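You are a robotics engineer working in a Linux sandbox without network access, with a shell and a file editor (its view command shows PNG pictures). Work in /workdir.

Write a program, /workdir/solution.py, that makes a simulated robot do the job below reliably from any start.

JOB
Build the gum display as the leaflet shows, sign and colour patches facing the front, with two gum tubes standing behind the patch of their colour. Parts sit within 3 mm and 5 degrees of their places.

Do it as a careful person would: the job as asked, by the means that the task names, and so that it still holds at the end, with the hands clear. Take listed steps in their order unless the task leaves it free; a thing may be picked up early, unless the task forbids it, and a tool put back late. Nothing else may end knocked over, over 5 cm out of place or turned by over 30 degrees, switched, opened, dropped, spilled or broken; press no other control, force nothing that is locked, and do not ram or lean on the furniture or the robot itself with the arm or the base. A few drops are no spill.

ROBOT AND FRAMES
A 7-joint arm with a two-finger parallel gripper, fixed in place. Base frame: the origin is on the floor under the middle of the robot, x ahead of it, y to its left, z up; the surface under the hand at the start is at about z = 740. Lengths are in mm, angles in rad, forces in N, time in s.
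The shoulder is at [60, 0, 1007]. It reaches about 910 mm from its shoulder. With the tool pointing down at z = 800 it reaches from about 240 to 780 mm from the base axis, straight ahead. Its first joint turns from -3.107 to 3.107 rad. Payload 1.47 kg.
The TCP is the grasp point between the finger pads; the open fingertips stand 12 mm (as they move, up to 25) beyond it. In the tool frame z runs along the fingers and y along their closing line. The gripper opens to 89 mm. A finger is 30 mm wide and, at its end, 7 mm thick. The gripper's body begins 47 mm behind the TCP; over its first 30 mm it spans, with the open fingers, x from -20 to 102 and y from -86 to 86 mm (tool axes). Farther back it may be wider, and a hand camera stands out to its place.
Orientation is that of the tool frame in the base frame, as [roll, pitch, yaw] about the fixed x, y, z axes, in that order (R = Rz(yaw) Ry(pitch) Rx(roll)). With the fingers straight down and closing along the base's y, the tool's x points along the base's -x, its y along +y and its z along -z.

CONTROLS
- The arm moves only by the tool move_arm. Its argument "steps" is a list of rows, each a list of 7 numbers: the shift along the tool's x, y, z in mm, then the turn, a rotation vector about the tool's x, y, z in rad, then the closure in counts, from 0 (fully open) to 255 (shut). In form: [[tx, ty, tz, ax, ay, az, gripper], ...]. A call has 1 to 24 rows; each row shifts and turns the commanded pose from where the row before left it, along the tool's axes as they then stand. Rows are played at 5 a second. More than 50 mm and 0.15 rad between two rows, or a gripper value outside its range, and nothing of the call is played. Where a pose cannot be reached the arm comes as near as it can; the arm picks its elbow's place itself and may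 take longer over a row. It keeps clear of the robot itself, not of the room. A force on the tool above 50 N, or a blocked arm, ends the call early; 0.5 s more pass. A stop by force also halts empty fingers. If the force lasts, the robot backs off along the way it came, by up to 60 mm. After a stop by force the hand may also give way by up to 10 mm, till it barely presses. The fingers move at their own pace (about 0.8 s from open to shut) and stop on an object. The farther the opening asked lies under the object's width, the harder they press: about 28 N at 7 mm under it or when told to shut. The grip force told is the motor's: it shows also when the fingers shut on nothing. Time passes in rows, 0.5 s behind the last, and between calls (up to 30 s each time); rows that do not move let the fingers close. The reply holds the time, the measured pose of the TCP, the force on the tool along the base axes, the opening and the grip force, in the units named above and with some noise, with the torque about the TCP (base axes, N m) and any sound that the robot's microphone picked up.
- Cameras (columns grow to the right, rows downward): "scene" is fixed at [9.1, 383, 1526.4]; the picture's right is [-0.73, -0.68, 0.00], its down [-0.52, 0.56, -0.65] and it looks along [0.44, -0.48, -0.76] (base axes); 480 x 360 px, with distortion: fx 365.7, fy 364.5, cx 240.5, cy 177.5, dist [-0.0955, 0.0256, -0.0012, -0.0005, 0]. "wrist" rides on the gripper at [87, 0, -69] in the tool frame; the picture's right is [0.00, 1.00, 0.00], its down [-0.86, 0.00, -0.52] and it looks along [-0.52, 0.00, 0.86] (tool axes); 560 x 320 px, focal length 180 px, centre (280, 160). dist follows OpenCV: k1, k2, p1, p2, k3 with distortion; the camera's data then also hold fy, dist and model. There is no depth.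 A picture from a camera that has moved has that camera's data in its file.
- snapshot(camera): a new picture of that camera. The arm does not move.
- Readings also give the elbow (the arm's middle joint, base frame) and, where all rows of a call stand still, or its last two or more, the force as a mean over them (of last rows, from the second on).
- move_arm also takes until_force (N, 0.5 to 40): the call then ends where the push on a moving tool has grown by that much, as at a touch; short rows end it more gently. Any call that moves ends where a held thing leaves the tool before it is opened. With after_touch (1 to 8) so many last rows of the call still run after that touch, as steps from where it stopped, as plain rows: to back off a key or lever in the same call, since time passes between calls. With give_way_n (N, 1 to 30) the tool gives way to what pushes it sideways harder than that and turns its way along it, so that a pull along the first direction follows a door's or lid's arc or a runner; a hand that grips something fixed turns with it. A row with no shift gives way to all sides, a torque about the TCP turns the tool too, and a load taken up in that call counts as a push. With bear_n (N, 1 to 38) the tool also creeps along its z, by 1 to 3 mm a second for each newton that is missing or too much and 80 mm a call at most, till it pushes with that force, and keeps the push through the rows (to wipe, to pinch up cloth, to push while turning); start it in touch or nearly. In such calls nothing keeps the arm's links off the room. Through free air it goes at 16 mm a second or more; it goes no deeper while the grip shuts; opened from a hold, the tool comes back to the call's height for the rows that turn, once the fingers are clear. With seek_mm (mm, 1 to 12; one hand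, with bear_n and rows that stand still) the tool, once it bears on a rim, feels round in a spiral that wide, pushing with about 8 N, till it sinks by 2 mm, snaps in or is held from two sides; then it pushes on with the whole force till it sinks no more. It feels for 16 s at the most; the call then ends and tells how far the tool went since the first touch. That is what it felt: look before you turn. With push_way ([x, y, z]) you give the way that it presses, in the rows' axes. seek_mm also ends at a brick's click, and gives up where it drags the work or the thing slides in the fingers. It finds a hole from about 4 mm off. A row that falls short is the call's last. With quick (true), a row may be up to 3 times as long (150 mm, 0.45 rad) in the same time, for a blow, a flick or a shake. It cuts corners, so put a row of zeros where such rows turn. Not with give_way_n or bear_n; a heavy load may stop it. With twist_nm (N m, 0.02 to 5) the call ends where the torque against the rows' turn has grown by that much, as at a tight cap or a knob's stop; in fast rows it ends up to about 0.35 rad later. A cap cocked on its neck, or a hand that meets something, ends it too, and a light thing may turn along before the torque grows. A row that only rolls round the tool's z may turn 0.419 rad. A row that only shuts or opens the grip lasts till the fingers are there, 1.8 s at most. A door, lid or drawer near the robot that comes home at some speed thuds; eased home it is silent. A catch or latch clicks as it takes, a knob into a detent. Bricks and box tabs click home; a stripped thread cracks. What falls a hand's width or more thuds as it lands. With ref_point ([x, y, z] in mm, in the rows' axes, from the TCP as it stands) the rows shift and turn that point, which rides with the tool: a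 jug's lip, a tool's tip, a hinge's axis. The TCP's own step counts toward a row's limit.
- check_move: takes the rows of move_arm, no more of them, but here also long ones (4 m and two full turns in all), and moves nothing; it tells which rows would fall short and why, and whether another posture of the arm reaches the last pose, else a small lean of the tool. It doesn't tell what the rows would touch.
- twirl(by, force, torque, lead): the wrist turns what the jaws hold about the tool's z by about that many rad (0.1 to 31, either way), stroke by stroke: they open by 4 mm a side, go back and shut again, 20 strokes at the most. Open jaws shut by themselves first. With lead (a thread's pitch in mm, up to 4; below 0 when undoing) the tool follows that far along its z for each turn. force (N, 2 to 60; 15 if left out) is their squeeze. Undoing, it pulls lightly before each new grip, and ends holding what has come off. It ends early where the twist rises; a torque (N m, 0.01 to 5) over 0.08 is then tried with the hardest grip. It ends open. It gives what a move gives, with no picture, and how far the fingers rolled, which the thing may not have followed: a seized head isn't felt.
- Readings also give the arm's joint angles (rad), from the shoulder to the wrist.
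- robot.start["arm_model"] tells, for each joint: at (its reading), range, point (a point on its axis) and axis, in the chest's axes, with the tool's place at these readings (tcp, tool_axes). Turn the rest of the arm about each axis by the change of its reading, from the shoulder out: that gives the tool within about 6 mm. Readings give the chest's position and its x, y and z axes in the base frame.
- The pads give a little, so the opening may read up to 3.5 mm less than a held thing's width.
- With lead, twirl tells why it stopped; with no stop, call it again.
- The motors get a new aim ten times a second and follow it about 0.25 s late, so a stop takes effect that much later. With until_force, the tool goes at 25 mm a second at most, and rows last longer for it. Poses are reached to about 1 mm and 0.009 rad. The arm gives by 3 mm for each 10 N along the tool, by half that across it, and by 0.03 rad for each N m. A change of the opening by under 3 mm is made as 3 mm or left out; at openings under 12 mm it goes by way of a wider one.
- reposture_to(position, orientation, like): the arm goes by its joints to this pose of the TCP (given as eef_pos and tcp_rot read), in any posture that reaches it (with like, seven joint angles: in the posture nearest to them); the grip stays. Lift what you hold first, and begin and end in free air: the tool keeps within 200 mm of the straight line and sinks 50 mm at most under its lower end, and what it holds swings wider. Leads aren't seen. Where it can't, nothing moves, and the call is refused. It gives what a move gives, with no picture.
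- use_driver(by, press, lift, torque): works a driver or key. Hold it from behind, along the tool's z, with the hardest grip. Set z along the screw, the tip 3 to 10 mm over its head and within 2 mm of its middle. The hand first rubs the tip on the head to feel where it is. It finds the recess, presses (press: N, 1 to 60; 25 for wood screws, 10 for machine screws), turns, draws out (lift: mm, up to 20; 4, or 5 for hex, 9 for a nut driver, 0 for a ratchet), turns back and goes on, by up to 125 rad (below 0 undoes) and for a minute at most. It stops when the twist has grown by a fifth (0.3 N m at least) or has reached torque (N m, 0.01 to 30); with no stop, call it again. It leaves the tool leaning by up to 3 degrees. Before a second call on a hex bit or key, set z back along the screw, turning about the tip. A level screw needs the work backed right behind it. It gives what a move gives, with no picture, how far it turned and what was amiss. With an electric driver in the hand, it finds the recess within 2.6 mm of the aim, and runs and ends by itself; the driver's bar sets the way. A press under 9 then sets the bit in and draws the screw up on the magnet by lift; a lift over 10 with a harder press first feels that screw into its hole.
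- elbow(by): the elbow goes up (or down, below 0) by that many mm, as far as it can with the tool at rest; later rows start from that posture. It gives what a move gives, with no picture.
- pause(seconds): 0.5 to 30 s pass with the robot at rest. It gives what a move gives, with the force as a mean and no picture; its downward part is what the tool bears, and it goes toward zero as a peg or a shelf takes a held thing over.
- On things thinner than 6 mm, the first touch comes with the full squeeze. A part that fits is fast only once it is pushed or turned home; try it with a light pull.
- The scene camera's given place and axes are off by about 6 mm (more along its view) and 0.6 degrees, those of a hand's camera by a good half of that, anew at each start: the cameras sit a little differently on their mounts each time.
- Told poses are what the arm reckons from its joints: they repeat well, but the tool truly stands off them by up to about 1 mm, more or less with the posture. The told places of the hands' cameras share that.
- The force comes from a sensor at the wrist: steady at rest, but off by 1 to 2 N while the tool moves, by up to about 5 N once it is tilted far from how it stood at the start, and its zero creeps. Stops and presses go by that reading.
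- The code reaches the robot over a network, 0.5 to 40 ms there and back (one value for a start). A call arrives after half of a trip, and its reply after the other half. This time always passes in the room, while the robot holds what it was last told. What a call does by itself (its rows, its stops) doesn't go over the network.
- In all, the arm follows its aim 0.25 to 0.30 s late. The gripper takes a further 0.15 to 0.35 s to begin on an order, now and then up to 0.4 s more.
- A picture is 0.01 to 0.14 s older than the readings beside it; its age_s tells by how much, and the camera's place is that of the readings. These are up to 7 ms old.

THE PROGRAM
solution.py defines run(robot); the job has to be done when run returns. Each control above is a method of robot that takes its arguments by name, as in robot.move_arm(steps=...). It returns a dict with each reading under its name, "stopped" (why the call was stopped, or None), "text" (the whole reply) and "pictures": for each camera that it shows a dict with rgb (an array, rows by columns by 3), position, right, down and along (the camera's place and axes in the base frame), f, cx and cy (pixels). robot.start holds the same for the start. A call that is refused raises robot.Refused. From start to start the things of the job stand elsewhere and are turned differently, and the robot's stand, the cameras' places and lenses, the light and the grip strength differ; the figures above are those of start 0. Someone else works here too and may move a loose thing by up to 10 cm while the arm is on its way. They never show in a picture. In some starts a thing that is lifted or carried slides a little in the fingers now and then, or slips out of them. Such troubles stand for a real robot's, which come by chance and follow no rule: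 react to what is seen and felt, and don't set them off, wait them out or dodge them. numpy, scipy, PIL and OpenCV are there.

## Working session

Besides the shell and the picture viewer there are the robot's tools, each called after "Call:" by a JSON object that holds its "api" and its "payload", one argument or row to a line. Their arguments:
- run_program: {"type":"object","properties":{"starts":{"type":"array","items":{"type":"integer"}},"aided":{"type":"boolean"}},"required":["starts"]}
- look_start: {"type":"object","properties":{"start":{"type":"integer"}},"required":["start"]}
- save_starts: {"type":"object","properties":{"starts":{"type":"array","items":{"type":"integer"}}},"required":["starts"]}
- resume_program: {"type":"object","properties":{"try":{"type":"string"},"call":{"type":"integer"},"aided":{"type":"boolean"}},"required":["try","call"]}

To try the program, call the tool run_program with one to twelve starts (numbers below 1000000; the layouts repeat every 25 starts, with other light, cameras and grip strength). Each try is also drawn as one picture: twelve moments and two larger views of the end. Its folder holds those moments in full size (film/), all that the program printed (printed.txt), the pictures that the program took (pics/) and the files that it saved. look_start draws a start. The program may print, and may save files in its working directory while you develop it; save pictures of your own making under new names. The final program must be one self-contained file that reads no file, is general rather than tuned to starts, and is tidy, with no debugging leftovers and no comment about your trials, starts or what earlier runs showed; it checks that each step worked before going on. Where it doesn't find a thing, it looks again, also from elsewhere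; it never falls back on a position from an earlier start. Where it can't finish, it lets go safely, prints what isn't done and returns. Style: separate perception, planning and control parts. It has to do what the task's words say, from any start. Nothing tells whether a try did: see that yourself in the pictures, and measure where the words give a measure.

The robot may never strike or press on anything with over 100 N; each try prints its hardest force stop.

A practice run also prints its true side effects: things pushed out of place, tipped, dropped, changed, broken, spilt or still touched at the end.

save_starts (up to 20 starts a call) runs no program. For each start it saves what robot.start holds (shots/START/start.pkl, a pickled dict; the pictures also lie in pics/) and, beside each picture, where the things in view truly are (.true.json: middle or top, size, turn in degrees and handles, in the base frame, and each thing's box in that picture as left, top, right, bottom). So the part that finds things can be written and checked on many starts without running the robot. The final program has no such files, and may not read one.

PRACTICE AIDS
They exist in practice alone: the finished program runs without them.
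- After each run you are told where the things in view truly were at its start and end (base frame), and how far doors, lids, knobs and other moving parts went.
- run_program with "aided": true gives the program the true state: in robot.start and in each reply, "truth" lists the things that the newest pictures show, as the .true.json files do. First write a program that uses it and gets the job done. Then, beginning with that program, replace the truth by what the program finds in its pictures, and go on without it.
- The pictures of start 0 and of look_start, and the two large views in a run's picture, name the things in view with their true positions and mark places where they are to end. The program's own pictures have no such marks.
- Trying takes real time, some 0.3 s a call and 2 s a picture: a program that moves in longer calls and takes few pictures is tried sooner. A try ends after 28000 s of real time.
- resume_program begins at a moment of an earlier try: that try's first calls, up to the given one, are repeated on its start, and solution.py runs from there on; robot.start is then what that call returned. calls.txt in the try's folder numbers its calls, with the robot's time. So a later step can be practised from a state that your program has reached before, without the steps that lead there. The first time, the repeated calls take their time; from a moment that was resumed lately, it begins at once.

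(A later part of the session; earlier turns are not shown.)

```bash
cd /workdir && cat src/a_model.py src/b_edges.py
```

```text
"""Builds the gum display of the leaflet and stocks it with gum tubes.

The file has five parts: geometry and the shapes of the kit, perception, planning, control,
and the job itself. Lengths are in mm, angles in rad; a pose is a 4 x 4 matrix.
"""
from copy import copy
from dataclasses import dataclass, replace
from functools import cached_property, lru_cache
from itertools import product

import cv2
import numpy as np
from scipy.ndimage import gaussian_filter, gaussian_filter1d
from scipy.optimize import least_squares, linear_sum_assignment
from scipy.spatial import ConvexHull, cKDTree
from scipy.spatial.transform import Rotation

cv2.setNumThreads(1)


class Trouble(Exception):
    """The job cannot go on."""


class Setback(Trouble):
    """A step did not work out, but can be begun again."""


class Dropped(Setback):
    """The fingers have lost what they held."""


# ======================================================================================
# Geometry
# ======================================================================================

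X, Y, Z = np.eye(3)


def turn(vector):
    return Rotation.from_rotvec(np.asarray(vector, float)).as_matrix()


def pose(position=(0, 0, 0), rotation=None):
    matrix = np.eye(4)
    matrix[:3, 3] = position
    if rotation is not None:
        matrix[:3, :3] = rotation
    return matrix


def upright(position, yaw):
    return pose(position, turn(Z * yaw))


def inverse(frame):
    return pose(-frame[:3, :3].T @ frame[:3, 3], frame[:3, :3].T)


def carry(frame, points):
    return np.asarray(points, float) @ frame[:3, :3].T + frame[:3, 3]


def shifted(frame, shift):
    return pose(frame[:3, 3] + shift, frame[:3, :3])


def nudged(frame, twist):
    """The frame after a shift and a turn along its own axes."""
    return frame @ pose(twist[:3], turn(twist[3:]))


def offset(frame, other):
    """The twist that takes frame to other, along the axes of frame."""
    step = inverse(frame) @ other
    return np.r_[step[:3, 3], Rotation.from_matrix(step[:3, :3]).as_rotvec()]


def heading(frame):
    return np.arctan2(frame[1, 0], frame[0, 0])


def wrapped(angle):
    return (angle + np.pi) % (2 * np.pi) - np.pi


def unit(vectors):
    return vectors / np.maximum(np.linalg.norm(vectors, axis=-1, keepdims=True), 1e-9)


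def circle(radius, count, centre=(0, 0)):
    angles = 2 * np.pi * np.arange(count) / count
    return np.c_[np.cos(angles), np.sin(angles)] * radius + centre


def rectangle(x0, x1, y0, y1):
    return np.array([(x0, y0), (x1, y0), (x1, y1), (x0, y1)], float)


def extruded(outline, axis, level):
    """A flat outline as points in space, at the given level along the axis."""
    return np.insert(np.asarray(outline, float), axis, level, axis=1)


def prism(outline, axis, low, high):
    return np.vstack([extruded(outline, axis, low), extruded(outline, axis, high)])


class Solid:
    """A convex body, held as its corners and its bounding planes."""

    def __init__(self, corners):
        self.corners = np.asarray(corners, float)
        planes = np.unique(np.round(ConvexHull(self.corners).equations, 5), axis=0)
        self.normals, self.levels = planes[:, :3], -planes[:, 3]

    def distance(self, points):
        """A lower bound of each point's distance from the solid; negative inside it."""
        return (points @ self.normals.T - self.levels).max(axis=1)

    def blocks(self, eye, points, grow):
        """Which sight lines from the eye to the points cross the solid, grown by a margin."""
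        gap = self.levels + grow - self.normals @ eye
        rate = (points - eye) @ self.normals.T
        crossing = gap / np.where(np.abs(rate) < 1e-9, 1e-9, rate)
        enter = np.where(rate < 0, crossing, 0).max(axis=1)
        leave = np.where(rate >= 0, crossing, 1).min(axis=1)
        return np.maximum(enter, 0) < np.minimum(leave, 1)


class Shape:
    """A rigid thing: convex solids that fill it, and the edges that a camera may see."""

    SPACING = 1.25

    def __init__(self, colour=None, period=2 * np.pi):
        self.colour = colour
        self.period = period  # the turn about z after which its outline is the same; 0 if round
        self.solids = []
        self.edges = []

    def add_edge(self, start, end, face, other_face, kind="sharp"):
        """kind: 'sharp' has corners at its ends, 'arc' has none, 'round' shows only in profile."""
        self.edges.append((start, end, face, other_face, kind))

    def add_prism_edges(self, outline, axis, low, high, curved=False):
        """The edges of an anticlockwise outline that is drawn out along an axis."""
        along = np.eye(3)[axis]
        sides = np.roll(outline, -1, axis=0) - outline
        normals = extruded(unit(np.c_[sides[:, 1], -sides[:, 0]]), axis, 0)
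        lower, upper = extruded(outline, axis, low), extruded(outline, axis, high)
        for i, normal in enumerate(normals):
            j = (i + 1) % len(outline)
            blunt = normal @ normals[j] > 0.35 and max(abs(normal[2]), abs(normals[j][2])) > 0.9
            self.add_edge(lower[i], lower[j], -along, normal, "arc" if curved else "sharp")
            self.add_edge(upper[i], upper[j], along, normal, "arc" if curved else "sharp")
            self.add_edge(lower[j], upper[j], normal, normals[j], "round" if curved or blunt else "sharp")

    def add_opening(self, outline, height, curved=False):
        """The rim of a hole in a top face."""
        rim = extruded(outline, 2, height)
        for start, end in zip(rim, np.roll(rim, -1, axis=0)):
            self.add_edge(start, end, Z, Z, "arc" if curved else "sharp")

    @cached_property
    def hull(self):
        return Solid(np.vstack([solid.corners for solid in self.solids]))

    @cached_property
    def bounds(self):
        return self.hull.corners.min(axis=0), self.hull.corners.max(axis=0)

    @cached_property
    def box(self):
        low, high = self.bounds
        return Solid(prism(rectangle(low[0], high[0], low[1], high[1]), 2, low[2], high[2]))

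    @cached_property
    def samples(self):
        """Points along all edges, as a table of arrays."""
        rows = []
        for number, (start, end, face, other_face, kind) in enumerate(self.edges):
            length = np.linalg.norm(end - start)
            count = int(length / 2 / self.SPACING)
            if kind == "arc":
                number = -1 - round(start[2])
            for rank in range(-count, count + 1):
                along = rank * self.SPACING
                rows.append(((start + end) / 2 + along * (end - start) / length,
                             (end - start) / length, face, other_face, number, rank,
                             99.0 if kind == "arc" else length / 2 - abs(along), kind == "round"))
        names = "point tangent face other_face edge rank margin round".split()
        return {name: np.array(column) for name, column in zip(names, zip(*rows))}

    @cached_property
    def crown(self):
        """Points round the top faces, the angles of their normals, and a point on top, mid-way."""
        table = self.samples
        faces = np.stack([table["face"], table["other_face"]])
        rows = np.flatnonzero((faces[..., 2].max(axis=0) > 0.9) & (np.abs(table["tangent"][:, 2]) < 0.4))
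        rows = rows[table["point"][rows, 2] > self.top(table["point"][rows]) - 1]
        rows = rows[np.linspace(0, len(rows) - 1, min(len(rows), 80)).astype(int)]
        normals = np.arctan2(table["tangent"][rows, 0], -table["tangent"][rows, 1])
        spot = np.array([[4.5, 0, 0]] if self.bounds[1][0] > 5 else [[0, 9, 0]], float)
        return table["point"][rows], normals, spot[0] + Z * self.top(spot)

    def top(self, points):
        """The height of the hull's top over each of the points."""
        up = self.hull.normals[:, 2] > 0.5
        normals, levels = self.hull.normals[up], self.hull.levels[up]
        return ((levels - points[:, :2] @ normals[:, :2].T) / normals[:, 2]).min(axis=1)

    @cached_property
    def skin(self):
        """Points on the edges and across the faces of the solids, for clearance tests."""
        clouds = []
        for solid in self.solids:
            pairs = np.array(np.triu_indices(len(solid.corners), 1)).T
            for start, end in solid.corners[pairs]:
                clouds.append(np.linspace(start, end, int(np.linalg.norm(end - start) / 3) + 2))
        cloud = np.vstack(clouds)
        depth = np.min([solid.distance(cloud) for solid in self.solids], axis=0)
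        cloud = cloud[depth > -0.5]
        return cloud[np.unique(np.round(cloud / 2.5), axis=0, return_index=True)[1]]


@dataclass(eq=False)
class Body:
    """A shape at a pose. The lowest `sunk` mm of it are hidden in a rack."""
    name: str
    shape: Shape
    pose: np.ndarray
    sunk: float = -1.0

    @property
    def position(self):
        return self.pose[:3, 3]

    def at(self, new_pose, sunk=None):
        return Body(self.name, self.shape, new_pose, self.sunk if sunk is None else sunk)


# ======================================================================================
# The kit, as the leaflet shows it
#
# The display's frame lies on top of the base, midway between its two slots: x points to
# the back, y to the left, z up. A part's frame lies in the middle of its underside and is
# parallel to the display's frame once the part is in place.
# ======================================================================================

THICKNESS = 5.0
NOTCH = 5.6
CHAMFER = 1.5
BASE_HEIGHT = 22.0
BASE_FRONT, BASE_BACK, BASE_HALF_WIDTH = -72.0, 93.0, 113.7
SLOT_Y, SLOT_DEPTH = 95.0, 14.0
WALL_PITCH, LANE_PITCH = 48.0, 47.5
STEP_HEIGHT, DIVIDER_LEVEL = 28.0, 30.0
POST_X, POST_Y, POST_HEIGHT, SOCKET_DEPTH, FORK_DEPTH = 76.0, 75.0, 135.0, 14.0, 30.0
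TUBE_RADIUS, TUBE_HEIGHT = 17.5, 76.0
RACK_DEPTH = 10.0
LANES = LANE_PITCH * np.array([1.5, 0.5, -0.5, -1.5])
PATCH_HEIGHT = 23.0
FLAVOURS = ("teal", "orange", "purple", "white")


def notched_line(half_length, first, last, notches, width):
    """The upper or lower border of a plate; notches are pairs of place and inner level."""
    def level(place):
        return np.interp(place, (-half_length, half_length), (first, last))

    line = [(-half_length, first)]
    for place, inner in notches:
        left, right = place - width / 2, place + width / 2
        bevel = CHAMFER * np.sign(inner - level(place))
        line += [(left - CHAMFER, level(left - CHAMFER)), (left, level(left) + bevel), (left, inner),
                 (right, inner), (right, level(right) + bevel), (right + CHAMFER, level(right + CHAMFER))]
    return np.array(line + [(half_length, last)], float)


def plate(colour, axis, length, heights, above=(), below=(), thickness=THICKNESS, notch=NOTCH):
    """An upright plate whose faces look along the axis, with notches from above and below."""
    top = notched_line(length / 2, *heights, above, notch)
    bottom = notched_line(length / 2, 0, 0, below, notch)
    shape = Shape(colour, np.pi if heights[0] == heights[1] else 2 * np.pi)
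    shape.add_prism_edges(np.vstack([bottom, top[::-1]]), axis, -thickness / 2, thickness / 2)
    cuts = np.unique(np.r_[top[:, 0], bottom[:, 0]])
    for left, right in zip(cuts, cuts[1:]):
        strip = [(place, np.interp(place + inward, *line.T)) for line in (top, bottom)
                 for place, inward in ((left, 1e-4), (right, -1e-4))]
        shape.solids.append(Solid(prism(strip, axis, -thickness / 2, thickness / 2)))
    return shape


def wall(height):
    return plate("yellow", 0, 216, (height, height),
                 above=[(lane * LANE_PITCH, (height + 30) / 2) for lane in (-1, 0, 1)],
                 below=[(side * SLOT_Y, height / 2) for side in (-1, 1)])


def base_plate():
    shape = Shape("white")
    outline = rectangle(BASE_FRONT, BASE_BACK, -BASE_HALF_WIDTH, BASE_HALF_WIDTH)
    shape.solids.append(Solid(prism(outline, 2, -BASE_HEIGHT, 0)))
    shape.add_opening(outline, 0)
    for side in (-1, 1):
        slot, socket = side * SLOT_Y, side * POST_Y
        shape.add_opening(rectangle(-62.3, 62.3, slot - NOTCH / 2, slot + NOTCH / 2), 0)
        shape.add_opening(rectangle(POST_X - 6.3, POST_X + 6.3, socket - 8.3, socket + 8.3), 0)
    return shape


def step_block():
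    shape = Shape("black", np.pi)
    outline = rectangle(-19, 19, -88, 88)
    shape.solids.append(Solid(prism(outline, 2, 0, STEP_HEIGHT)))
    shape.add_prism_edges(outline, 2, 0, STEP_HEIGHT)
    for side in (-1, 1):
        shape.add_opening(circle(4.3, 12, (0, side * LANE_PITCH)), STEP_HEIGHT, curved=True)
    return shape


def gum_tube(colour):
    shape = Shape(colour, 0)
    shape.solids.append(Solid(prism(circle(TUBE_RADIUS - 0.2, 12), 2, 0, TUBE_HEIGHT)))
    shape.add_prism_edges(circle(TUBE_RADIUS, 40), 2, 0, TUBE_HEIGHT, curved=True)
    return shape


BASE = base_plate()
SHAPES = {
    "side panel": plate("red", 1, 124, (60, 98), above=[(-WALL_PITCH, 35), (0, 44), (WALL_PITCH, 49)]),
    "step block": step_block(),
    "tall wall": wall(74),
    "medium wall": wall(64),
    "low wall": wall(46),
    "lane divider": plate("blue", 1, 120, (24, 48), below=[(-WALL_PITCH, 8), (0, 17), (WALL_PITCH, 22)]),
    "sign post": plate("red", 1, 12, (POST_HEIGHT, POST_HEIGHT), above=[(0, POST_HEIGHT - FORK_DEPTH)],
                       thickness=16, notch=3.6),
    "header sign": plate("white", 0, 210, (72, 72), thickness=3),
    **{f"{colour} gum tube": gum_tube(colour) for colour in FLAVOURS},
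}


def footing(name):
    """How high a waiting part stands over the mat, and how much of it its rack hides."""
    if name.endswith(("tube", "block")):
        return 0.0, 1.0
    return 4.0, 18.0 if name == "sign post" else 12.0


def rack_under(part):
    """The piece of rack round the foot of a waiting part."""
    (left, near, _), (right, far, _) = part.shape.bounds
    shape = Shape()
    shape.solids.append(Solid(prism(rectangle(left - 17, right + 17, near - 17, far + 17), 2, -4, RACK_DEPTH)))
    return Body("rack", shape, part.pose)


# ======================================================================================
# The hand, in the tool's frame
# ======================================================================================

FULL_OPENING = 88.8
LINK = 55.0


def link_angle(opening):
    return np.arcsin((opening / 2 - 8.95) / LINK)


def fingertip(opening):
    """How far the fingertips stand beyond the TCP: they swing on parallel links."""
    return LINK * np.cos(link_angle(opening)) - 30.0


@lru_cache(maxsize=None)
def hand_shape(opening):
    shape = Shape()
    tip, inner, swing = fingertip(opening), opening / 2, link_angle(opening)
    pivot = np.array([35.0, -91.0])
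    joint = pivot + LINK * np.array([np.sin(swing), np.cos(swing)])
    elbow = pivot + 49.8 * np.array([np.sin(swing + 0.383), np.cos(swing + 0.383)])
    pieces = [(rectangle(inner, inner + 7, tip - 8, tip), 15),
              (rectangle(inner, inner + 11.5, tip - 40, tip - 8), 16),
              ([(inner, tip - 40), (inner + 19, tip - 40), (inner + 33, tip - 56),
                (inner + 33, tip - 68), (inner, tip - 68)], 17),
              ([(inner, tip - 68), (inner + 22, tip - 68), (30, -76), (10, -76)], 18),
              (np.vstack([circle(7.5, 6, corner) for corner in (pivot, elbow, joint)]), 8)]
    for outline, half_width in pieces:
        for side in (-1, 1):
            shape.solids.append(Solid(prism(np.array(outline) * (side, 1), 0, -half_width, half_width)))
    housing = np.vstack([extruded(rectangle(-26, 26, -51, 51), 2, -66), extruded(circle(44, 8), 2, -150)])
    wrist = prism(circle(48, 8), 2, -260, -150)
    electronics = prism(rectangle(-58, -30, -19, 19), 2, -130, -77)
    camera = prism([(30, -130), (110, -90), (103, -60), (75, -66), (30, -110)], 1, -20, 20)
    shape.solids += [Solid(corners) for corners in (housing, wrist, electronics, camera)]
    return shape


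def hand(tool, opening):
    return Body("hand", hand_shape(int(round(opening))), tool)


# ======================================================================================
# Perception: pictures, and fitting known shapes to their edges
# ======================================================================================

HUES = {  # middle and half width of the hue in degrees, least saturation
    "red": (2, 17, 0.42), "orange": (38, 17, 0.62), "yellow": (48, 15, 0.5),
    "teal": (162, 30, 0.35), "blue": (221, 24, 0.3), "purple": (298, 28, 0.3),
}


def ramp(value, zero, one):
    return np.clip((value - zero) / (one - zero), 0, 1)


def likeness(rgb, colour, grey):
    """How much each pixel looks like the colour, from 0 to 1; grey is the mat's colour."""
    balanced = np.float32(rgb * (grey.mean() / grey))
    hue, saturation, value = cv2.split(cv2.cvtColor(balanced, cv2.COLOR_RGB2HSV))
    if colour in HUES:
        middle, width, least = HUES[colour]
        apart = np.abs((hue - middle + 180) % 360 - 180)
        return ramp(apart, width, 0.6 * width) * ramp(saturation, 0.65 * least, least)
    brightness = np.log(np.maximum(value, 1) / grey.mean())
    if colour == "black":
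        return ramp(brightness, -0.2, -1.0) * ramp(saturation, 0.6, 0.4)
    return ramp(brightness, -0.2, 0.35) * ramp(saturation, 0.35, 0.22)


def pixels(image, places):
    """The image's values at places between its pixels."""
    places = np.float32(places)
    grid = places.reshape(len(places), -1, 2)
    values = cv2.remap(image, grid[..., 0], grid[..., 1], cv2.INTER_LINEAR, borderMode=cv2.BORDER_REPLICATE)
    return values.reshape(places.shape[:-1] + image.shape[2:])


def told_place(picture):
    axes = np.array([picture["right"], picture["down"], picture["along"]], float).T
    return pose(picture["position"], Rotation.from_matrix(axes).as_matrix())


class View:
    """A picture with its camera's pose (x right, y down, z along) and the hand that shows in it."""

    LIP = 44  # rows of the hand camera's picture that its housing may cover

    def __init__(self, picture, place, hand_body=None, grey=None):
        self.rgb = np.float32(picture["rgb"])
        self.focal = np.array([picture["f"], picture.get("fy", picture["f"])])
        self.centre = np.array([picture["cx"], picture["cy"]]) - 0.5
        self.lens = picture.get("dist")
        self.place = place
        self.hand = hand_body
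        self.grey = np.median(self.rgb.reshape(-1, 3), axis=0) if grey is None else grey
        self.maps = {}

    @property
    def eye(self):
        return self.place[:3, 3]

    @cached_property
    def tones(self):
        """The picture on a scale on which dark and bright edges have a like contrast."""
        return 16 * np.sqrt(self.rgb + 8)

    def likeness(self, colour):
        if colour not in self.maps:
            self.maps[colour] = likeness(cv2.GaussianBlur(self.rgb, (0, 0), 0.6), colour, self.grey)
        return self.maps[colour]

    def project(self, points):
        """The pixels of points, and whether they lie in the picture."""
        local = carry(inverse(self.place), points)
        flat = local[..., :2] / np.maximum(local[..., 2:], 1.0)
        spread = (flat ** 2).sum(axis=-1, keepdims=True)
        inside = local[..., 2] > 10
        if self.lens is not None:
            k1, k2, p1, p2, k3 = self.lens
            inside &= spread[..., 0] < 1.2 * ((self.centre / self.focal) ** 2).sum() + 0.2
            flat = (flat * (1 + spread * (k1 + spread * (k2 + spread * k3)) + 2 * flat @ [[p2], [p1]])
                    + spread * [p2, p1])
        places = flat * self.focal + self.centre
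        size = np.array(self.rgb.shape[1::-1]) - (0, self.LIP if self.hand else 0)
        return places, inside & ((places > 2) & (places < size - 3)).all(axis=-1)

    def pull(self, points, normals):
        """How many pixels each point moves along its normal for a mm along x, y and z."""
        local = carry(inverse(self.place), points)
        flat = normals * self.focal / local[:, 2:]
        return np.c_[flat, -(flat * local[:, :2]).sum(axis=1) / local[:, 2]] @ self.place[:3, :3].T

    def hides(self, body, points, grow):
        """Which of the points the body covers."""
        back = inverse(body.pose)
        eye, local = carry(back, self.eye), carry(back, points)
        near = np.flatnonzero(body.shape.box.blocks(eye, local, grow))
        hidden = np.zeros(len(points), bool)
        for solid in body.shape.solids:
            if len(near) and solid.distance(eye[None])[0] > 3 + grow or grow < 0:
                hidden[near] |= solid.blocks(eye, local[near], grow)
        return hidden

    @cached_property
    def open_pixels(self):
        """1 where the picture shows something else than the hand."""
        mask = np.ones(self.rgb.shape[:2], np.float32)
        for solid in self.hand.shape.solids[:-3] if self.hand else ():
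            corners = self.project(carry(self.hand.pose, solid.corners))[0]
            cv2.fillConvexPoly(mask, cv2.convexHull(np.int32(np.clip(corners, -3000, 3000))), 0)
        return cv2.erode(mask, np.ones((13, 13), np.uint8))


class Traces:
    """Points on the edges of a body that a view should show, with the picture across each."""

    STEP = 0.25

    def __init__(self, view, body, scenery, reach, spacing=3.5):
        self.view = view
        table = body.shape.samples
        sight = carry(inverse(body.pose), view.eye) - table["point"]
        shown = [(table[face] * sight).sum(axis=1) > 0 for face in ("face", "other_face")]
        profile = shown[0] != shown[1]
        rows = np.flatnonzero((profile | shown[0] & ~table["round"]) & (table["point"][:, 2] > body.sunk))
        points = carry(body.pose, table["point"][rows])
        places, inside = view.project(points)
        inside[inside] = ~view.hides(body, points[inside], -0.05)
        for other in scenery + [view.hand] * bool(view.hand):
            inside[inside] = ~view.hides(other, points[inside], 1.2)
        rows, points, places = rows[inside], points[inside], places[inside]

        axes = body.pose[:3, :3]
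        run = (view.project(points + 0.1 * table["tangent"][rows] @ axes.T)[0] - places) * 10
        scale = np.linalg.norm(run, axis=1)
        normals = unit(np.c_[-run[:, 1], run[:, 0]])
        outward = (table["face"][rows] + table["other_face"][rows]) @ axes.T
        normals[(view.pull(points, normals) * outward).sum(axis=1) < 0] *= -1
        stride = np.maximum(np.round(spacing / (Shape.SPACING * scale + 1e-3)), 1)
        keep = (table["rank"][rows] % stride == 0) & (table["margin"][rows] * scale > 1.6)
        self.crowded = self._crowded(places, normals, table["edge"][rows])[keep]
        self.points, self.places, self.normals = points[keep], places[keep], normals[keep]
        self.profile = profile[rows][keep]
        self.trust = self._trust(self.normals, table["edge"][rows][keep])
        self.steps = np.arange(-reach - 2, reach + 2.01, self.STEP)
        self.strength = self._strength(body.shape.colour) if len(self) else np.zeros((0, len(self.steps)))

    def __len__(self):
        return len(self.points)

    @staticmethod
    def _crowded(places, normals, edges):
        """Points with another edge so close beside them that the two blur into one."""
        crowded = np.zeros(len(places), bool)
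        first, second = cKDTree(places).query_pairs(3.5, output_type="ndarray").T
        apart = np.abs(((places[first] - places[second]) * normals[first]).sum(axis=1))
        parallel = np.abs((normals[first] * normals[second]).sum(axis=1)) > 0.9
        close = (edges[first] != edges[second]) & parallel & (apart > 0.45) & (apart < 2.2)
        crowded[first[close]] = crowded[second[close]] = True
        return crowded

    @staticmethod
    def _trust(normals, edges):
        """A weight for each point: the points of one straight stretch share their errors."""
        stretch = 16 * edges + np.rint(np.arctan2(normals[:, 1], normals[:, 0]) * 4 / np.pi) % 8
        _, member, size = np.unique(stretch, return_inverse=True, return_counts=True)
        return 1 / (1 + size[member] / 6)

    def _strength(self, colour):
        """The contrast at each step along the normals, where the body's colour lies inside."""
        line = self.places[:, None] + self.steps[:, None] * self.normals[:, None]
        beside = np.c_[-self.normals[:, 1], self.normals[:, 0]][:, None]
        tones = np.mean([pixels(self.view.tones, line + k * beside) for k in (-1, 0, 1)], axis=0)
        slope = gaussian_filter1d(tones, 0.6 / self.STEP, axis=1, order=1) / self.STEP
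        strength = np.linalg.norm(slope, axis=2)
        if colour in HUES:
            inner = pixels(self.view.likeness(colour), line - 1.5 * self.normals[:, None])
            strength *= gaussian_filter1d(ramp(inner, 0.0, 0.3), 1.5 / self.STEP, axis=1) > 0.25
        return strength

    def peaks(self, reach, about=0.0):
        """For each point the step to the best edge within reach of about, and whether there is one."""
        middle = self.strength[:, 1:-1]
        summit = (middle >= self.strength[:, :-2]) & (middle > self.strength[:, 2:]) & (middle > 4.5)
        summit &= (self.strength[:, :-2] > 0) & (self.strength[:, 2:] > 0)
        steps = self.steps[1:-1] - np.reshape(about, (-1, 1))
        merit = np.where(summit & (np.abs(steps) <= reach), middle * np.exp(-(steps / reach) ** 2), 0)
        best, row = merit.argmax(axis=1) + 1, np.arange(len(self))
        left, top, right = (self.strength[row, best + k] for k in (-1, 0, 1))
        fine = (left - right) / (2 * np.minimum(left - 2 * top + right, -1e-6))
        return self.steps[best] + self.STEP * np.clip(fine, -1, 1), merit.max(axis=1, initial=0) > 0

    def slopes(self, frame):
        """How far each point moves across its edge for a twist of the frame that carries it."""
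        pull = self.view.pull(self.points, self.normals)
        return np.c_[pull @ frame[:3, :3], np.cross(self.points - frame[:3, 3], pull) @ frame[:3, :3]]


def robust_step(slopes, misses, trust, drift, spread, scale):
    """The least-squares step for edge misses with outliers, and for a prior on each unknown."""
    step = np.zeros(len(spread))
    for width in scale * np.array([4, 2, 1.5, 1, 1, 1]):
        weights = trust / (1 + ((misses - slopes @ step) / width) ** 2) ** 2 / 0.35 ** 2
        normal = slopes.T @ (slopes * weights[:, None]) + np.diag(1 / spread ** 2)
        step = np.linalg.solve(normal, slopes.T @ (weights * misses) - drift / spread ** 2)
    return step, np.linalg.inv(normal)


@dataclass
class Fit:
    pose: np.ndarray
    support: float      # the share of edge points found, with weight on those that run crosswise
    count: int          # how many edge points were found
    expected: int       # how many should have shown
    doubt: np.ndarray   # the covariance of the pose, as a twist along its own axes


def moved(bodies, frame, new_frame):
    change = new_frame @ inverse(frame)
    return [body.at(change @ body.pose) for body in bodies]


def trace_all(views, bodies, scenery, reach, spacing=3.5):
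    traces = [Traces(view, body, [other for other in bodies if other is not body] + scenery, reach, spacing)
              for view in views for body in bodies]
    return [trace for trace in traces if len(trace)]


def search(views, bodies, scenery, frame, ranges, reach):
    """The frame at which the bodies' edges gather most contrast, out of a grid of twists.

    ranges maps an axis of the twist to the values to try on it."""
    traces = trace_all(views, bodies, scenery, reach, spacing=6)
    if not traces:
        return frame
    grid = np.stack(np.meshgrid(*ranges.values(), indexing="ij"), axis=-1).reshape(-1, len(ranges))
    score = np.zeros(len(grid))
    for trace in traces:
        strength = gaussian_filter1d(trace.strength / (trace.strength + 10), 0.6 / Traces.STEP, axis=1)
        strength[:, [0, -1]] = np.median(strength)
        places = (trace.slopes(frame)[:, list(ranges)] @ grid.T - trace.steps[0]) / Traces.STEP
        columns = np.clip(np.rint(places).astype(int), 0, len(trace.steps) - 1)
        score += np.take_along_axis(strength, columns, axis=1).sum(axis=0)
    twist = np.zeros(6)
    twist[list(ranges)] = grid[score.argmax()]
    return nudged(frame, twist)


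def fit(views, bodies, scenery, frame, spread, start=None, reaches=(2.5, 1.5, 1.2)):
    """Moves bodies that are fixed to a frame till their edges lie on those in the views.

    spread tells how far the frame is expected to lie from where it is given. Blur makes
    outlines look a little wider or narrower than they are; that swell is a seventh unknown."""
    spread, current = np.asarray(spread, float), frame if start is None else start
    for reach in reaches:
        traces = trace_all(views, moved(bodies, frame, current), scenery, reach)
        if not traces:
            return Fit(current, 0.0, 0, 0, np.diag(spread ** 2))
        misses, found = (np.concatenate(column) for column in zip(*(t.peaks(reach) for t in traces)))
        slopes = np.vstack([np.c_[trace.slopes(current), trace.profile] for trace in traces])
        trust = np.concatenate([trace.trust for trace in traces])
        clear = ~np.concatenate([trace.crowded for trace in traces])
        use = found & clear
        step, doubt = robust_step(slopes[use], misses[use], trust[use], np.r_[offset(frame, current), 0],
                                  np.r_[spread, 0.4], reach / 2.5)
        current = nudged(current, step[:6])
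        good = use & (np.abs(misses - slopes @ step) < 0.85)
        says = (unit(slopes[:, :3]) ** 2)[:, :2]
        says = np.c_[says > 2 * says[:, ::-1], np.ones(len(says))]
        shares = (good @ says + 1) / (clear @ says + 2)
        count, expected, support = int(good.sum()), int(clear.sum()), float(shares[2] + shares.min()) / 2
        SHARES[:] = shares  #DEV
    return Fit(current, support, count, expected, doubt[:6, :6])
```

```bash
cd /workdir && cat src/c_find.py src/d_plan.py
```

```text
# ======================================================================================
# Perception: finding things
# ======================================================================================

class Chart:
    """Views laid flat onto level slices of a square region, to spot the tops of upright things."""

    def __init__(self, views, centre, radius, cell=2.0):
        self.views, self.cell, self.ballots = views, cell, {}
        ticks = np.arange(-radius, radius + cell, cell)
        self.ground = np.stack(np.meshgrid(ticks, ticks, indexing="ij"), axis=-1) + centre[:2]

    def slice(self, colour, height):
        """Per cell: the likeness to the colour, and the direction of edges beside that colour.

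        The direction is a complex number with twice the angle of the edge's normal."""
        points = np.dstack([self.ground, np.full(self.ground.shape[:2], height)])
        seen, like, edges = 0, 0, 0
        for view in self.views:
            places, inside = view.project(points)
            steepness = unit(view.eye - points)[..., 2]
            weight = inside * pixels(view.open_pixels, places) * ramp(steepness, 0.4, 0.7)
            tones = pixels(view.tones, places)
            slope = cv2.Sobel(tones, -1, 0, 1, scale=1 / 8) + 1j * cv2.Sobel(tones, -1, 1, 0, scale=1 / 8)
            near = pixels(view.likeness(colour), places)
            edge = (slope ** 2).sum(axis=2) / ((np.abs(slope) ** 2).sum(axis=2) + 7 ** 2)
            seen, like = seen + weight, like + weight * near
            edges = edges + weight * edge * cv2.dilate(near, np.ones((5, 5), np.uint8))
        seen = np.maximum(seen, min(1.5, 0.7 * len(self.views)))
        return like / seen, np.complex64(gaussian_filter(edges / seen, 0.6))

    def votes(self, shape, floor):
        """The places of the shape's top, its yaws, and how well each pair fits the edges."""
        points, normals, probe = shape.crown
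        levels, layer = np.unique(np.round((points[:, 2] - probe[2]) / 6) * 6 + probe[2], return_inverse=True)
        likes, edges = zip(*(self.slice(shape.colour, floor + level) for level in levels))
        cells = np.argwhere(likes[np.abs(levels - probe[2]).argmin()] > 0.25)
        border = int(np.linalg.norm(points - probe, axis=1).max() / self.cell) + 2
        edges = np.pad(np.array(edges), ((0, 0), (border, border), (border, border)))
        yaws = np.arange(0, shape.period, min(2 / border, 0.1)) if shape.period else np.zeros(1)
        origins = np.ravel_multi_index((0, *(cells + border).T), edges.shape)[:, None]
        scores = []
        for yaw in yaws:
            steps = np.rint((points - probe) @ turn(Z * yaw).T / self.cell).astype(int)
            strides = (layer * edges.shape[1] + steps[:, 0]) * edges.shape[2] + steps[:, 1]
            directions = np.complex64(np.exp(-2j * (normals + yaw)) / len(points))
            scores.append((edges.ravel()[origins + strides] @ directions).real)
        return extruded(self.ground[tuple(cells.T)], 2, floor + probe[2]), yaws, np.array(scores)

    def candidates(self, shape, floor, count, taken=()):
        """The likeliest poses of a shape that stands at the floor's height, away from known bodies."""
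        if (shape, floor) not in self.ballots:
            self.ballots[shape, floor] = self.votes(shape, floor)
        places, yaws, scores = self.ballots[shape, floor]
        scores, poses = scores.copy(), []
        for body in taken:
            scores[:, body.shape.box.distance(carry(inverse(body.pose), places)) < 8] = 0
        while len(poses) < count and scores.max(initial=0) > 0.06:
            row, column = np.unravel_index(scores.argmax(), scores.shape)
            poses.append(upright(places[column], yaws[row]) @ pose(-shape.crown[2]))
            alike = np.abs(wrapped(yaws - yaws[row])) < 1.6
            scores[np.ix_(alike, np.linalg.norm(places - places[column], axis=1) < 14)] = 0
        return poses

    def find(self, name, mat, known):
        """The best fit of an upright part of that name that isn't known yet, or None."""
        shape, (lift, sunk) = SHAPES[name], footing(name)
        best, body = 0.42, None
        for guess in self.candidates(shape, mat + lift, 3, known):
            views = sorted(self.views, key=lambda view: np.linalg.norm(view.eye - guess[:3, 3]))[:6]
            trial = Body(name, shape, guess, sunk)
            result = locate(views, trial, known, 4)
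            note("   ", name, result.pose[:3, 3], np.degrees(heading(result.pose)), result.support, result.count)  #DEV
            trial = trial.at(result.pose)
            if result.support > best and result.count > 25 and not any(overlap(trial, other) for other in known):
                best, body = result.support, trial
        return body


def overlap(body, other):
    """Whether two bodies claim the same room."""
    middle = np.mean(body.shape.bounds, axis=0)
    inner = carry(body.pose, middle + 0.8 * (body.shape.skin[::5] - middle))
    return (other.shape.hull.distance(carry(inverse(other.pose), inner)) < 3).mean() > 0.1


def locate(views, body, scenery, slack, rise=0.2):
    """Fits an upright body whose place is known to within the slack, and its height to within the rise."""
    span = np.abs(body.shape.bounds[1][:2]).max()
    steps = np.linspace(-slack, slack, 2 * int(slack / 1.2) + 1)
    ranges = {0: steps, 1: steps}
    if body.shape.period:
        ranges[5] = np.linspace(-1, 1, 11) * min(slack / span, 0.15)
    scale = max(view.focal[0] / np.linalg.norm(view.eye - body.position) for view in views)
    start = search(views, [body], scenery, body.pose, ranges, np.ceil(2 * slack * scale) + 2)
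    spread = (slack, slack, rise, 0.002, 0.002, slack / span if body.shape.period else 1e-4)
    return fit(views, [body], scenery, body.pose, spread, start)


def calibrate(sightings, mount, display):
    """The hand camera's pose on the tool and the display's pose that best explain the sightings.

    A sighting is a pose of the tool with the fit of the base in a picture taken from there."""
    arm_doubt = np.diag(np.repeat([0.3, 0.001], 3) ** 2)
    whiteners = [np.linalg.inv(np.linalg.cholesky(2 * seen.doubt + arm_doubt)) for _, seen in sightings]

    def misses(unknowns):
        new_mount, new_display = nudged(mount, unknowns[:6]), nudged(display, unknowns[6:])
        rows = [unknowns[:6] / np.repeat([3.5, 0.007], 3), new_display[2, :2] / 0.001]
        for (tool, seen), whitener in zip(sightings, whiteners):
            rows.append(whitener @ offset(seen.pose, tool @ mount @ inverse(tool @ new_mount) @ new_display))
        return np.concatenate(rows)

    best = least_squares(misses, np.zeros(12), loss="soft_l1", f_scale=2, x_scale=np.tile(np.repeat([1, 0.005], 3), 2))
    note("calibration", best.x[:6] * [1, 1, 1, 1e3, 1e3, 1e3], "rms", np.sqrt(np.mean(misses(best.x) ** 2)))  #DEV
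    return nudged(mount, best.x[:6]), nudged(display, best.x[6:])


def mat_colour(views, display):
    """The colour of the mat round the base, by which the other colours are judged."""
    ring = carry(display, [(x, y, -BASE_HEIGHT) for x in (BASE_FRONT - 20, BASE_BACK + 20) for y in range(-100, 101, 5)])
    return np.median(np.vstack([pixels(view.rgb, places)[inside]
                                for view in views for places, inside in [view.project(ring)]]), axis=0)


def face_colours(view, body, scenery, points, colours):
    """How much the given points of a body look like each of the colours, or None if they don't show."""
    points = carry(body.pose, points)
    places, shown = view.project(points)
    for other in scenery + [body, view.hand]:
        shown &= ~view.hides(other, points, -0.2 if other is body else 1.0)
    if shown.mean() < 0.3:
        return None
    return np.array([pixels(view.likeness(colour), places[shown]).mean() for colour in colours])


def read_patches(view, wall, scenery):
    """The colours of the low wall's patches from left to right, if its front shows them all."""
    scores = []
    for lane in LANES:
        patch = [(-THICKNESS / 2, lane + y, PATCH_HEIGHT + z) for y in np.linspace(-13, 13, 9) for z in (-5, -2, 2, 5)]
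        scores.append(face_colours(view, wall, scenery, patch, FLAVOURS))
    if any(score is None for score in scores):
        return None
    note("patches", np.array(scores))  #DEV
    rows, columns = linear_sum_assignment(np.array(scores), maximize=True)
    if np.sort(np.array(scores)[rows, columns])[1] < 0.15:
        return None
    return [FLAVOURS[column] for column in columns]


def shows_print(view, sign, scenery):
    """Whether the sign's front is its green face."""
    face = [(-1.5, y, z) for y in np.linspace(-95, 95, 20) for z in np.linspace(35, 68, 6)]
    green = face_colours(view, sign, scenery, face, ["teal"])
    note("sign green", green)  #DEV
    return green is not None and green[0] > 0.2


def has_slid(before, after, held):
    """Whether the crosswise edges of a held body have left the places they had in an earlier view."""
    body, after = held.at(before.hand.pose @ held.pose), copy(after)
    after.place, after.hand = before.place, before.hand
    old, new = (Traces(view, body, [], 4, spacing=1) for view in (before, after))
    if not len(old):
        return False
    steps, found = old.peaks(2.5)
    weights = old.trust * np.where(old.profile, 1, 0.25) * found * (np.abs(old.normals[:, 1]) > 0.7)
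    note("   slide", weights @ ~new.peaks(1.3, steps)[1] / (weights.sum() + 0.3), weights.sum())  #DEV
    return weights @ ~new.peaks(1.3, steps)[1] > 0.5 * weights.sum() + 0.3


# ======================================================================================
# Planning
# ======================================================================================

DOWN = np.diag([-1.0, 1.0, -1.0])


def tool_turn(yaw, lean=0.0):
    """The tool pointing down with its camera looking towards the yaw; a lean lifts the camera."""
    return turn(Z * yaw) @ turn(Y * lean) @ DOWN


def tool_yaw(tool):
    return np.arctan2(-tool[0, 1], tool[1, 1])


def azimuth(frame):
    return np.arctan2(frame[1, 3], frame[0, 3])


def wrist_angle(tool):
    """Roughly where the last joint stands with the tool at this pose."""
    return wrapped(np.pi + azimuth(tool) - tool_yaw(tool))


def between(start, end, shares):
    """Poses on the straight way between two, with the turn that keeps the wrist off its stop."""
    spin = wrapped(azimuth(end) - azimuth(start)) + wrist_angle(start) - wrist_angle(end)
    rest = Rotation.from_matrix(start[:3, :3].T @ turn(-Z * spin) @ end[:3, :3]).as_rotvec()
    return [pose(start[:3, 3] + share * (end[:3, 3] - start[:3, 3]),
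                 turn(Z * spin * share) @ start[:3, :3] @ turn(rest * share)) for share in shares]


def way(start, end, stride, swing=0.14):
    """Even steps from one pose to another, none longer than the stride or the swing."""
    first = offset(start, between(start, end, [0.01])[0]) * 100
    count = int(max(np.linalg.norm(first[:3]) / stride, 1.1 * np.linalg.norm(first[3:]) / swing)) + 1
    shares = np.arange(1, count + 1) / count
    if count > 2 and stride > 15:
        shares = np.r_[0.25 / count, 0.9 / count, (np.arange(1, count - 1) + 0.8) / count, 1 - 0.3 / count, 1]
    return between(start, end, shares)


def clearance(mover, bodies, lifts=(0,)):
    """The least gap between a body and the others, also when it is raised by each of the lifts."""
    back = inverse(mover.pose)
    cloud = np.vstack([carry(back @ body.pose, body.shape.skin) for body in bodies] + [np.full((1, 3), 999.0)])
    cloud = np.vstack([cloud - lift * back[:3, 2] for lift in lifts])
    low, high = mover.shape.bounds
    cloud = cloud[((cloud > low - 15) & (cloud < high + 15)).all(axis=1)]
    return min(solid.distance(cloud).min(initial=15) for solid in mover.shape.solids)


def route(start, end, load, bodies, floor):
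    """Up, across and down, high enough for the load (bodies in the tool's frame) to pass over all."""
    corners = np.vstack([carry(body.pose, body.shape.hull.corners) for body in load])
    hang = max(-(corners @ tool[2, :3]).min() for tool in (start, end))
    span = end[:2, 3] - start[:2, 3]
    for body in bodies:
        points = carry(body.pose, body.shape.skin[::7]) - [*start[:2, 3], 0]
        share = np.clip(points[:, :2] @ span / (span @ span + 1), 0, 1)
        if (np.linalg.norm(points[:, :2] - share[:, None] * span, axis=1) < 130).any():
            floor = max(floor, carry(body.pose, body.shape.hull.corners)[:, 2].max())
    rises = [floor + 35 + hang - tool[2, 3] for tool in (start, end)]
    return [shifted(tool, Z * rise) for tool, rise in zip((start, end), rises) if rise > 1] + [end]


@dataclass
class Step:
    """A part and its place in the display."""
    name: str
    place: tuple
    entry: float           # over the place, where the part first meets its neighbours
    play: tuple = (0, 0)   # how far along x and y it may come to stand from the place
    sidestep: float = 0.0  # to the left, just over the place, to let a finger past a neighbour

    @property
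    def shape(self):
        return SHAPES[self.name]

    @property
    def goal(self):
        return pose(self.place)

    @property
    def mouth(self):
        return self.place + self.entry * Z

    @property
    def body(self):
        return Body(self.name, self.shape, self.goal, max(-self.place[2], 0) + 1)

    @property
    def free(self):
        return np.array(self.play) > 0

    @property
    def shortfall(self):
        """Within this height over its place there is nothing that the part could be caught on."""
        return 20.0 if self.free.all() else 6.0


def building_steps():
    sides = (-1, 1)
    return [*(Step("side panel", (0, side * SLOT_Y, -SLOT_DEPTH), SLOT_DEPTH) for side in sides),
            Step("step block", (WALL_PITCH / 2, 0, 0), 26),
            Step("tall wall", (WALL_PITCH, 0, 0), 81),
            Step("medium wall", (0, 0, 0), 66),
            Step("low wall", (-WALL_PITCH, 0, 0), 52),
            *(Step("lane divider", (0, lane * LANE_PITCH, DIVIDER_LEVEL), 74 - DIVIDER_LEVEL) for lane in (1, 0, -1)),
            *(Step("sign post", (POST_X, side * POST_Y, -SOCKET_DEPTH), SOCKET_DEPTH) for side in sides),
            Step("header sign", (POST_X, 0, POST_HEIGHT - SOCKET_DEPTH - FORK_DEPTH), FORK_DEPTH, (0, 8))]


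def stocking_steps(colours):
    """The back row, then the front row; colours are those of the patches from left to right."""
    return [Step(f"{colour} gum tube", (x, y, z), 80 - z, (3, 3), -2.5 * (y < LANES[0]))
            for x, z in ((WALL_PITCH / 2, STEP_HEIGHT), (-WALL_PITCH / 2, 0)) for colour, y in zip(colours, LANES)]


@dataclass
class Grip:
    """The ways to take a part from above, best first."""
    axis: int       # of the part, along which the fingers close
    spots: tuple    # along the top: on a lopsided part to its back, else towards the camera's side
    depths: tuple   # of the fingertips under the top
    leans: tuple = (0.0, 0.15, -0.15, 0.3, -0.3, 0.45)
    gap: float = 5.0  # between each finger and the part when it is let go


GRIPS = {
    "panel": Grip(1, (5, 24), (32, 26, 20)),
    "block": Grip(0, (0, 15, -15), (22, 16, 11), gap=4),
    "wall": Grip(0, (0, 24, -24), (30, 24, 18)),
    "divider": Grip(1, (24, -24), (26, 20, 15)),
    "post": Grip(1, (0,), (40, 30), gap=4),
    "sign": Grip(0, (20,), (34, 26, 20), gap=6),
    "tube": Grip(1, (0,), (16, 13, 10), (0.2, 0.0, 0.35, 0.5), gap=1.8),
}


@dataclass
class Grasp:
    part: Body
    hold: np.ndarray  # the tool's pose in the part's frame
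    width: float
    depth: float
    gap: float

    @property
    def tool(self):
        return self.part.pose @ self.hold

    @property
    def opening(self):
        return self.width + 2 * max(self.gap, 5)


def grasps(part, rolls=(0.0,)):
    """All ways to take the part, each with a cost; a roll tips the hand towards one finger."""
    grip = GRIPS[part.name.split()[-1]]
    width = 2 * part.shape.bounds[1][grip.axis]
    choices = (grip.spots, grip.depths, grip.leans if rolls == (0.0,) else (0.0,), rolls, (0, np.pi))
    for picks in product(*map(enumerate, choices)):
        ranks, (along, depth, lean, roll, side) = zip(*picks)
        yaw = side + np.pi / 2 * (1 + grip.axis)
        spot = along * (X if part.shape.period > np.pi else tool_turn(yaw)[:, 0])
        spot[2] = part.shape.top(spot[None])[0] - depth
        axes = tool_turn(yaw, lean) @ turn(X * roll)
        hold = pose(spot, axes) @ pose(-Z * fingertip(width))
        yield np.dot(ranks, (1.5, 1.2, 1, 0.5, 0.1)), Grasp(part, hold, width, depth, grip.gap)


def spun(grasp):
    """The grasp itself or, on a round part, the same grasp from all sides, each with a cost."""
    if grasp.part.shape.period:
        return [(0, grasp)]
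    easiest = azimuth(grasp.part.pose) + np.pi - tool_yaw(grasp.hold)
    return [(0.3 * abs(spin), replace(grasp, part=grasp.part.at(upright(grasp.part.position, easiest + spin))))
            for spin in np.linspace(-2, 2, 9)]


def hand_room(tool, opening, bodies):
    """The room round the hand on its way straight down to the pose; none if the wrist can't turn so."""
    if abs(wrist_angle(tool)) > 2.5:
        return 0.0
    return clearance(hand(tool, opening), bodies, lifts=(0, 12, 30, 55, 85))


def in_sight(tool, mount, bodies):
    """Whether the hand camera sees the place between the fingers."""
    eye, middle = (tool @ mount)[:3, 3], tool[None, :3, 3]
    return not any(body.shape.hull.blocks(carry(inverse(body.pose), eye), carry(inverse(body.pose), middle), 2)[0]
                   for body in bodies)


def roomy_grasps(part, goal, others, mount, rolls=(0.0,)):
    """The grasps that leave the hand room where the part stands and at its goal, best first."""
    def crowding(room):
        return 0.7 * max(6 - room, 0)

    here, there = (nearby(others, frame[:3, 3], 260) for frame in (part.pose, goal))
    options = []
    for cost, plain in grasps(part, rolls):
        tool = goal @ plain.hold
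        room = hand_room(tool, plain.width + 2 * plain.gap, there)
        if room < 1 or not in_sight(tool, mount, there) or clearance(hand(plain.tool, plain.opening), [part]) < 2:
            continue
        for spin_cost, grasp in spun(plain):
            other_room = hand_room(grasp.tool, grasp.opening, here)
            if other_room > 1.5:
                options.append((cost + spin_cost + crowding(room) + crowding(other_room), grasp))
                grasp.rooms = np.array([room, other_room])  #DEV
    return [grasp for _, grasp in sorted(options, key=lambda option: option[0])]


def nearby(bodies, point, distance):
    return [body for body in bodies if np.linalg.norm(body.position[:2] - point[:2]) < distance]


STAGE = pose((-25, 0, 0))  # a bare place on the base, before the walls go in


def resting_place(grasp, others):
    """Where the part can stand on level ground while it is gripped anew: on the mat, or beside its slot."""
    part = grasp.part
    if part.sunk < 2:
        return part.pose
    across = np.eye(3)[GRIPS[part.name.split()[-1]].axis] * (grasp.width + 5)
    places = [part.pose @ pose(side * across + RACK_DEPTH * Z) for side in (-1, 1)]
    return max(places, key=lambda place: hand_room(place @ grasp.hold, grasp.opening, others))
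```

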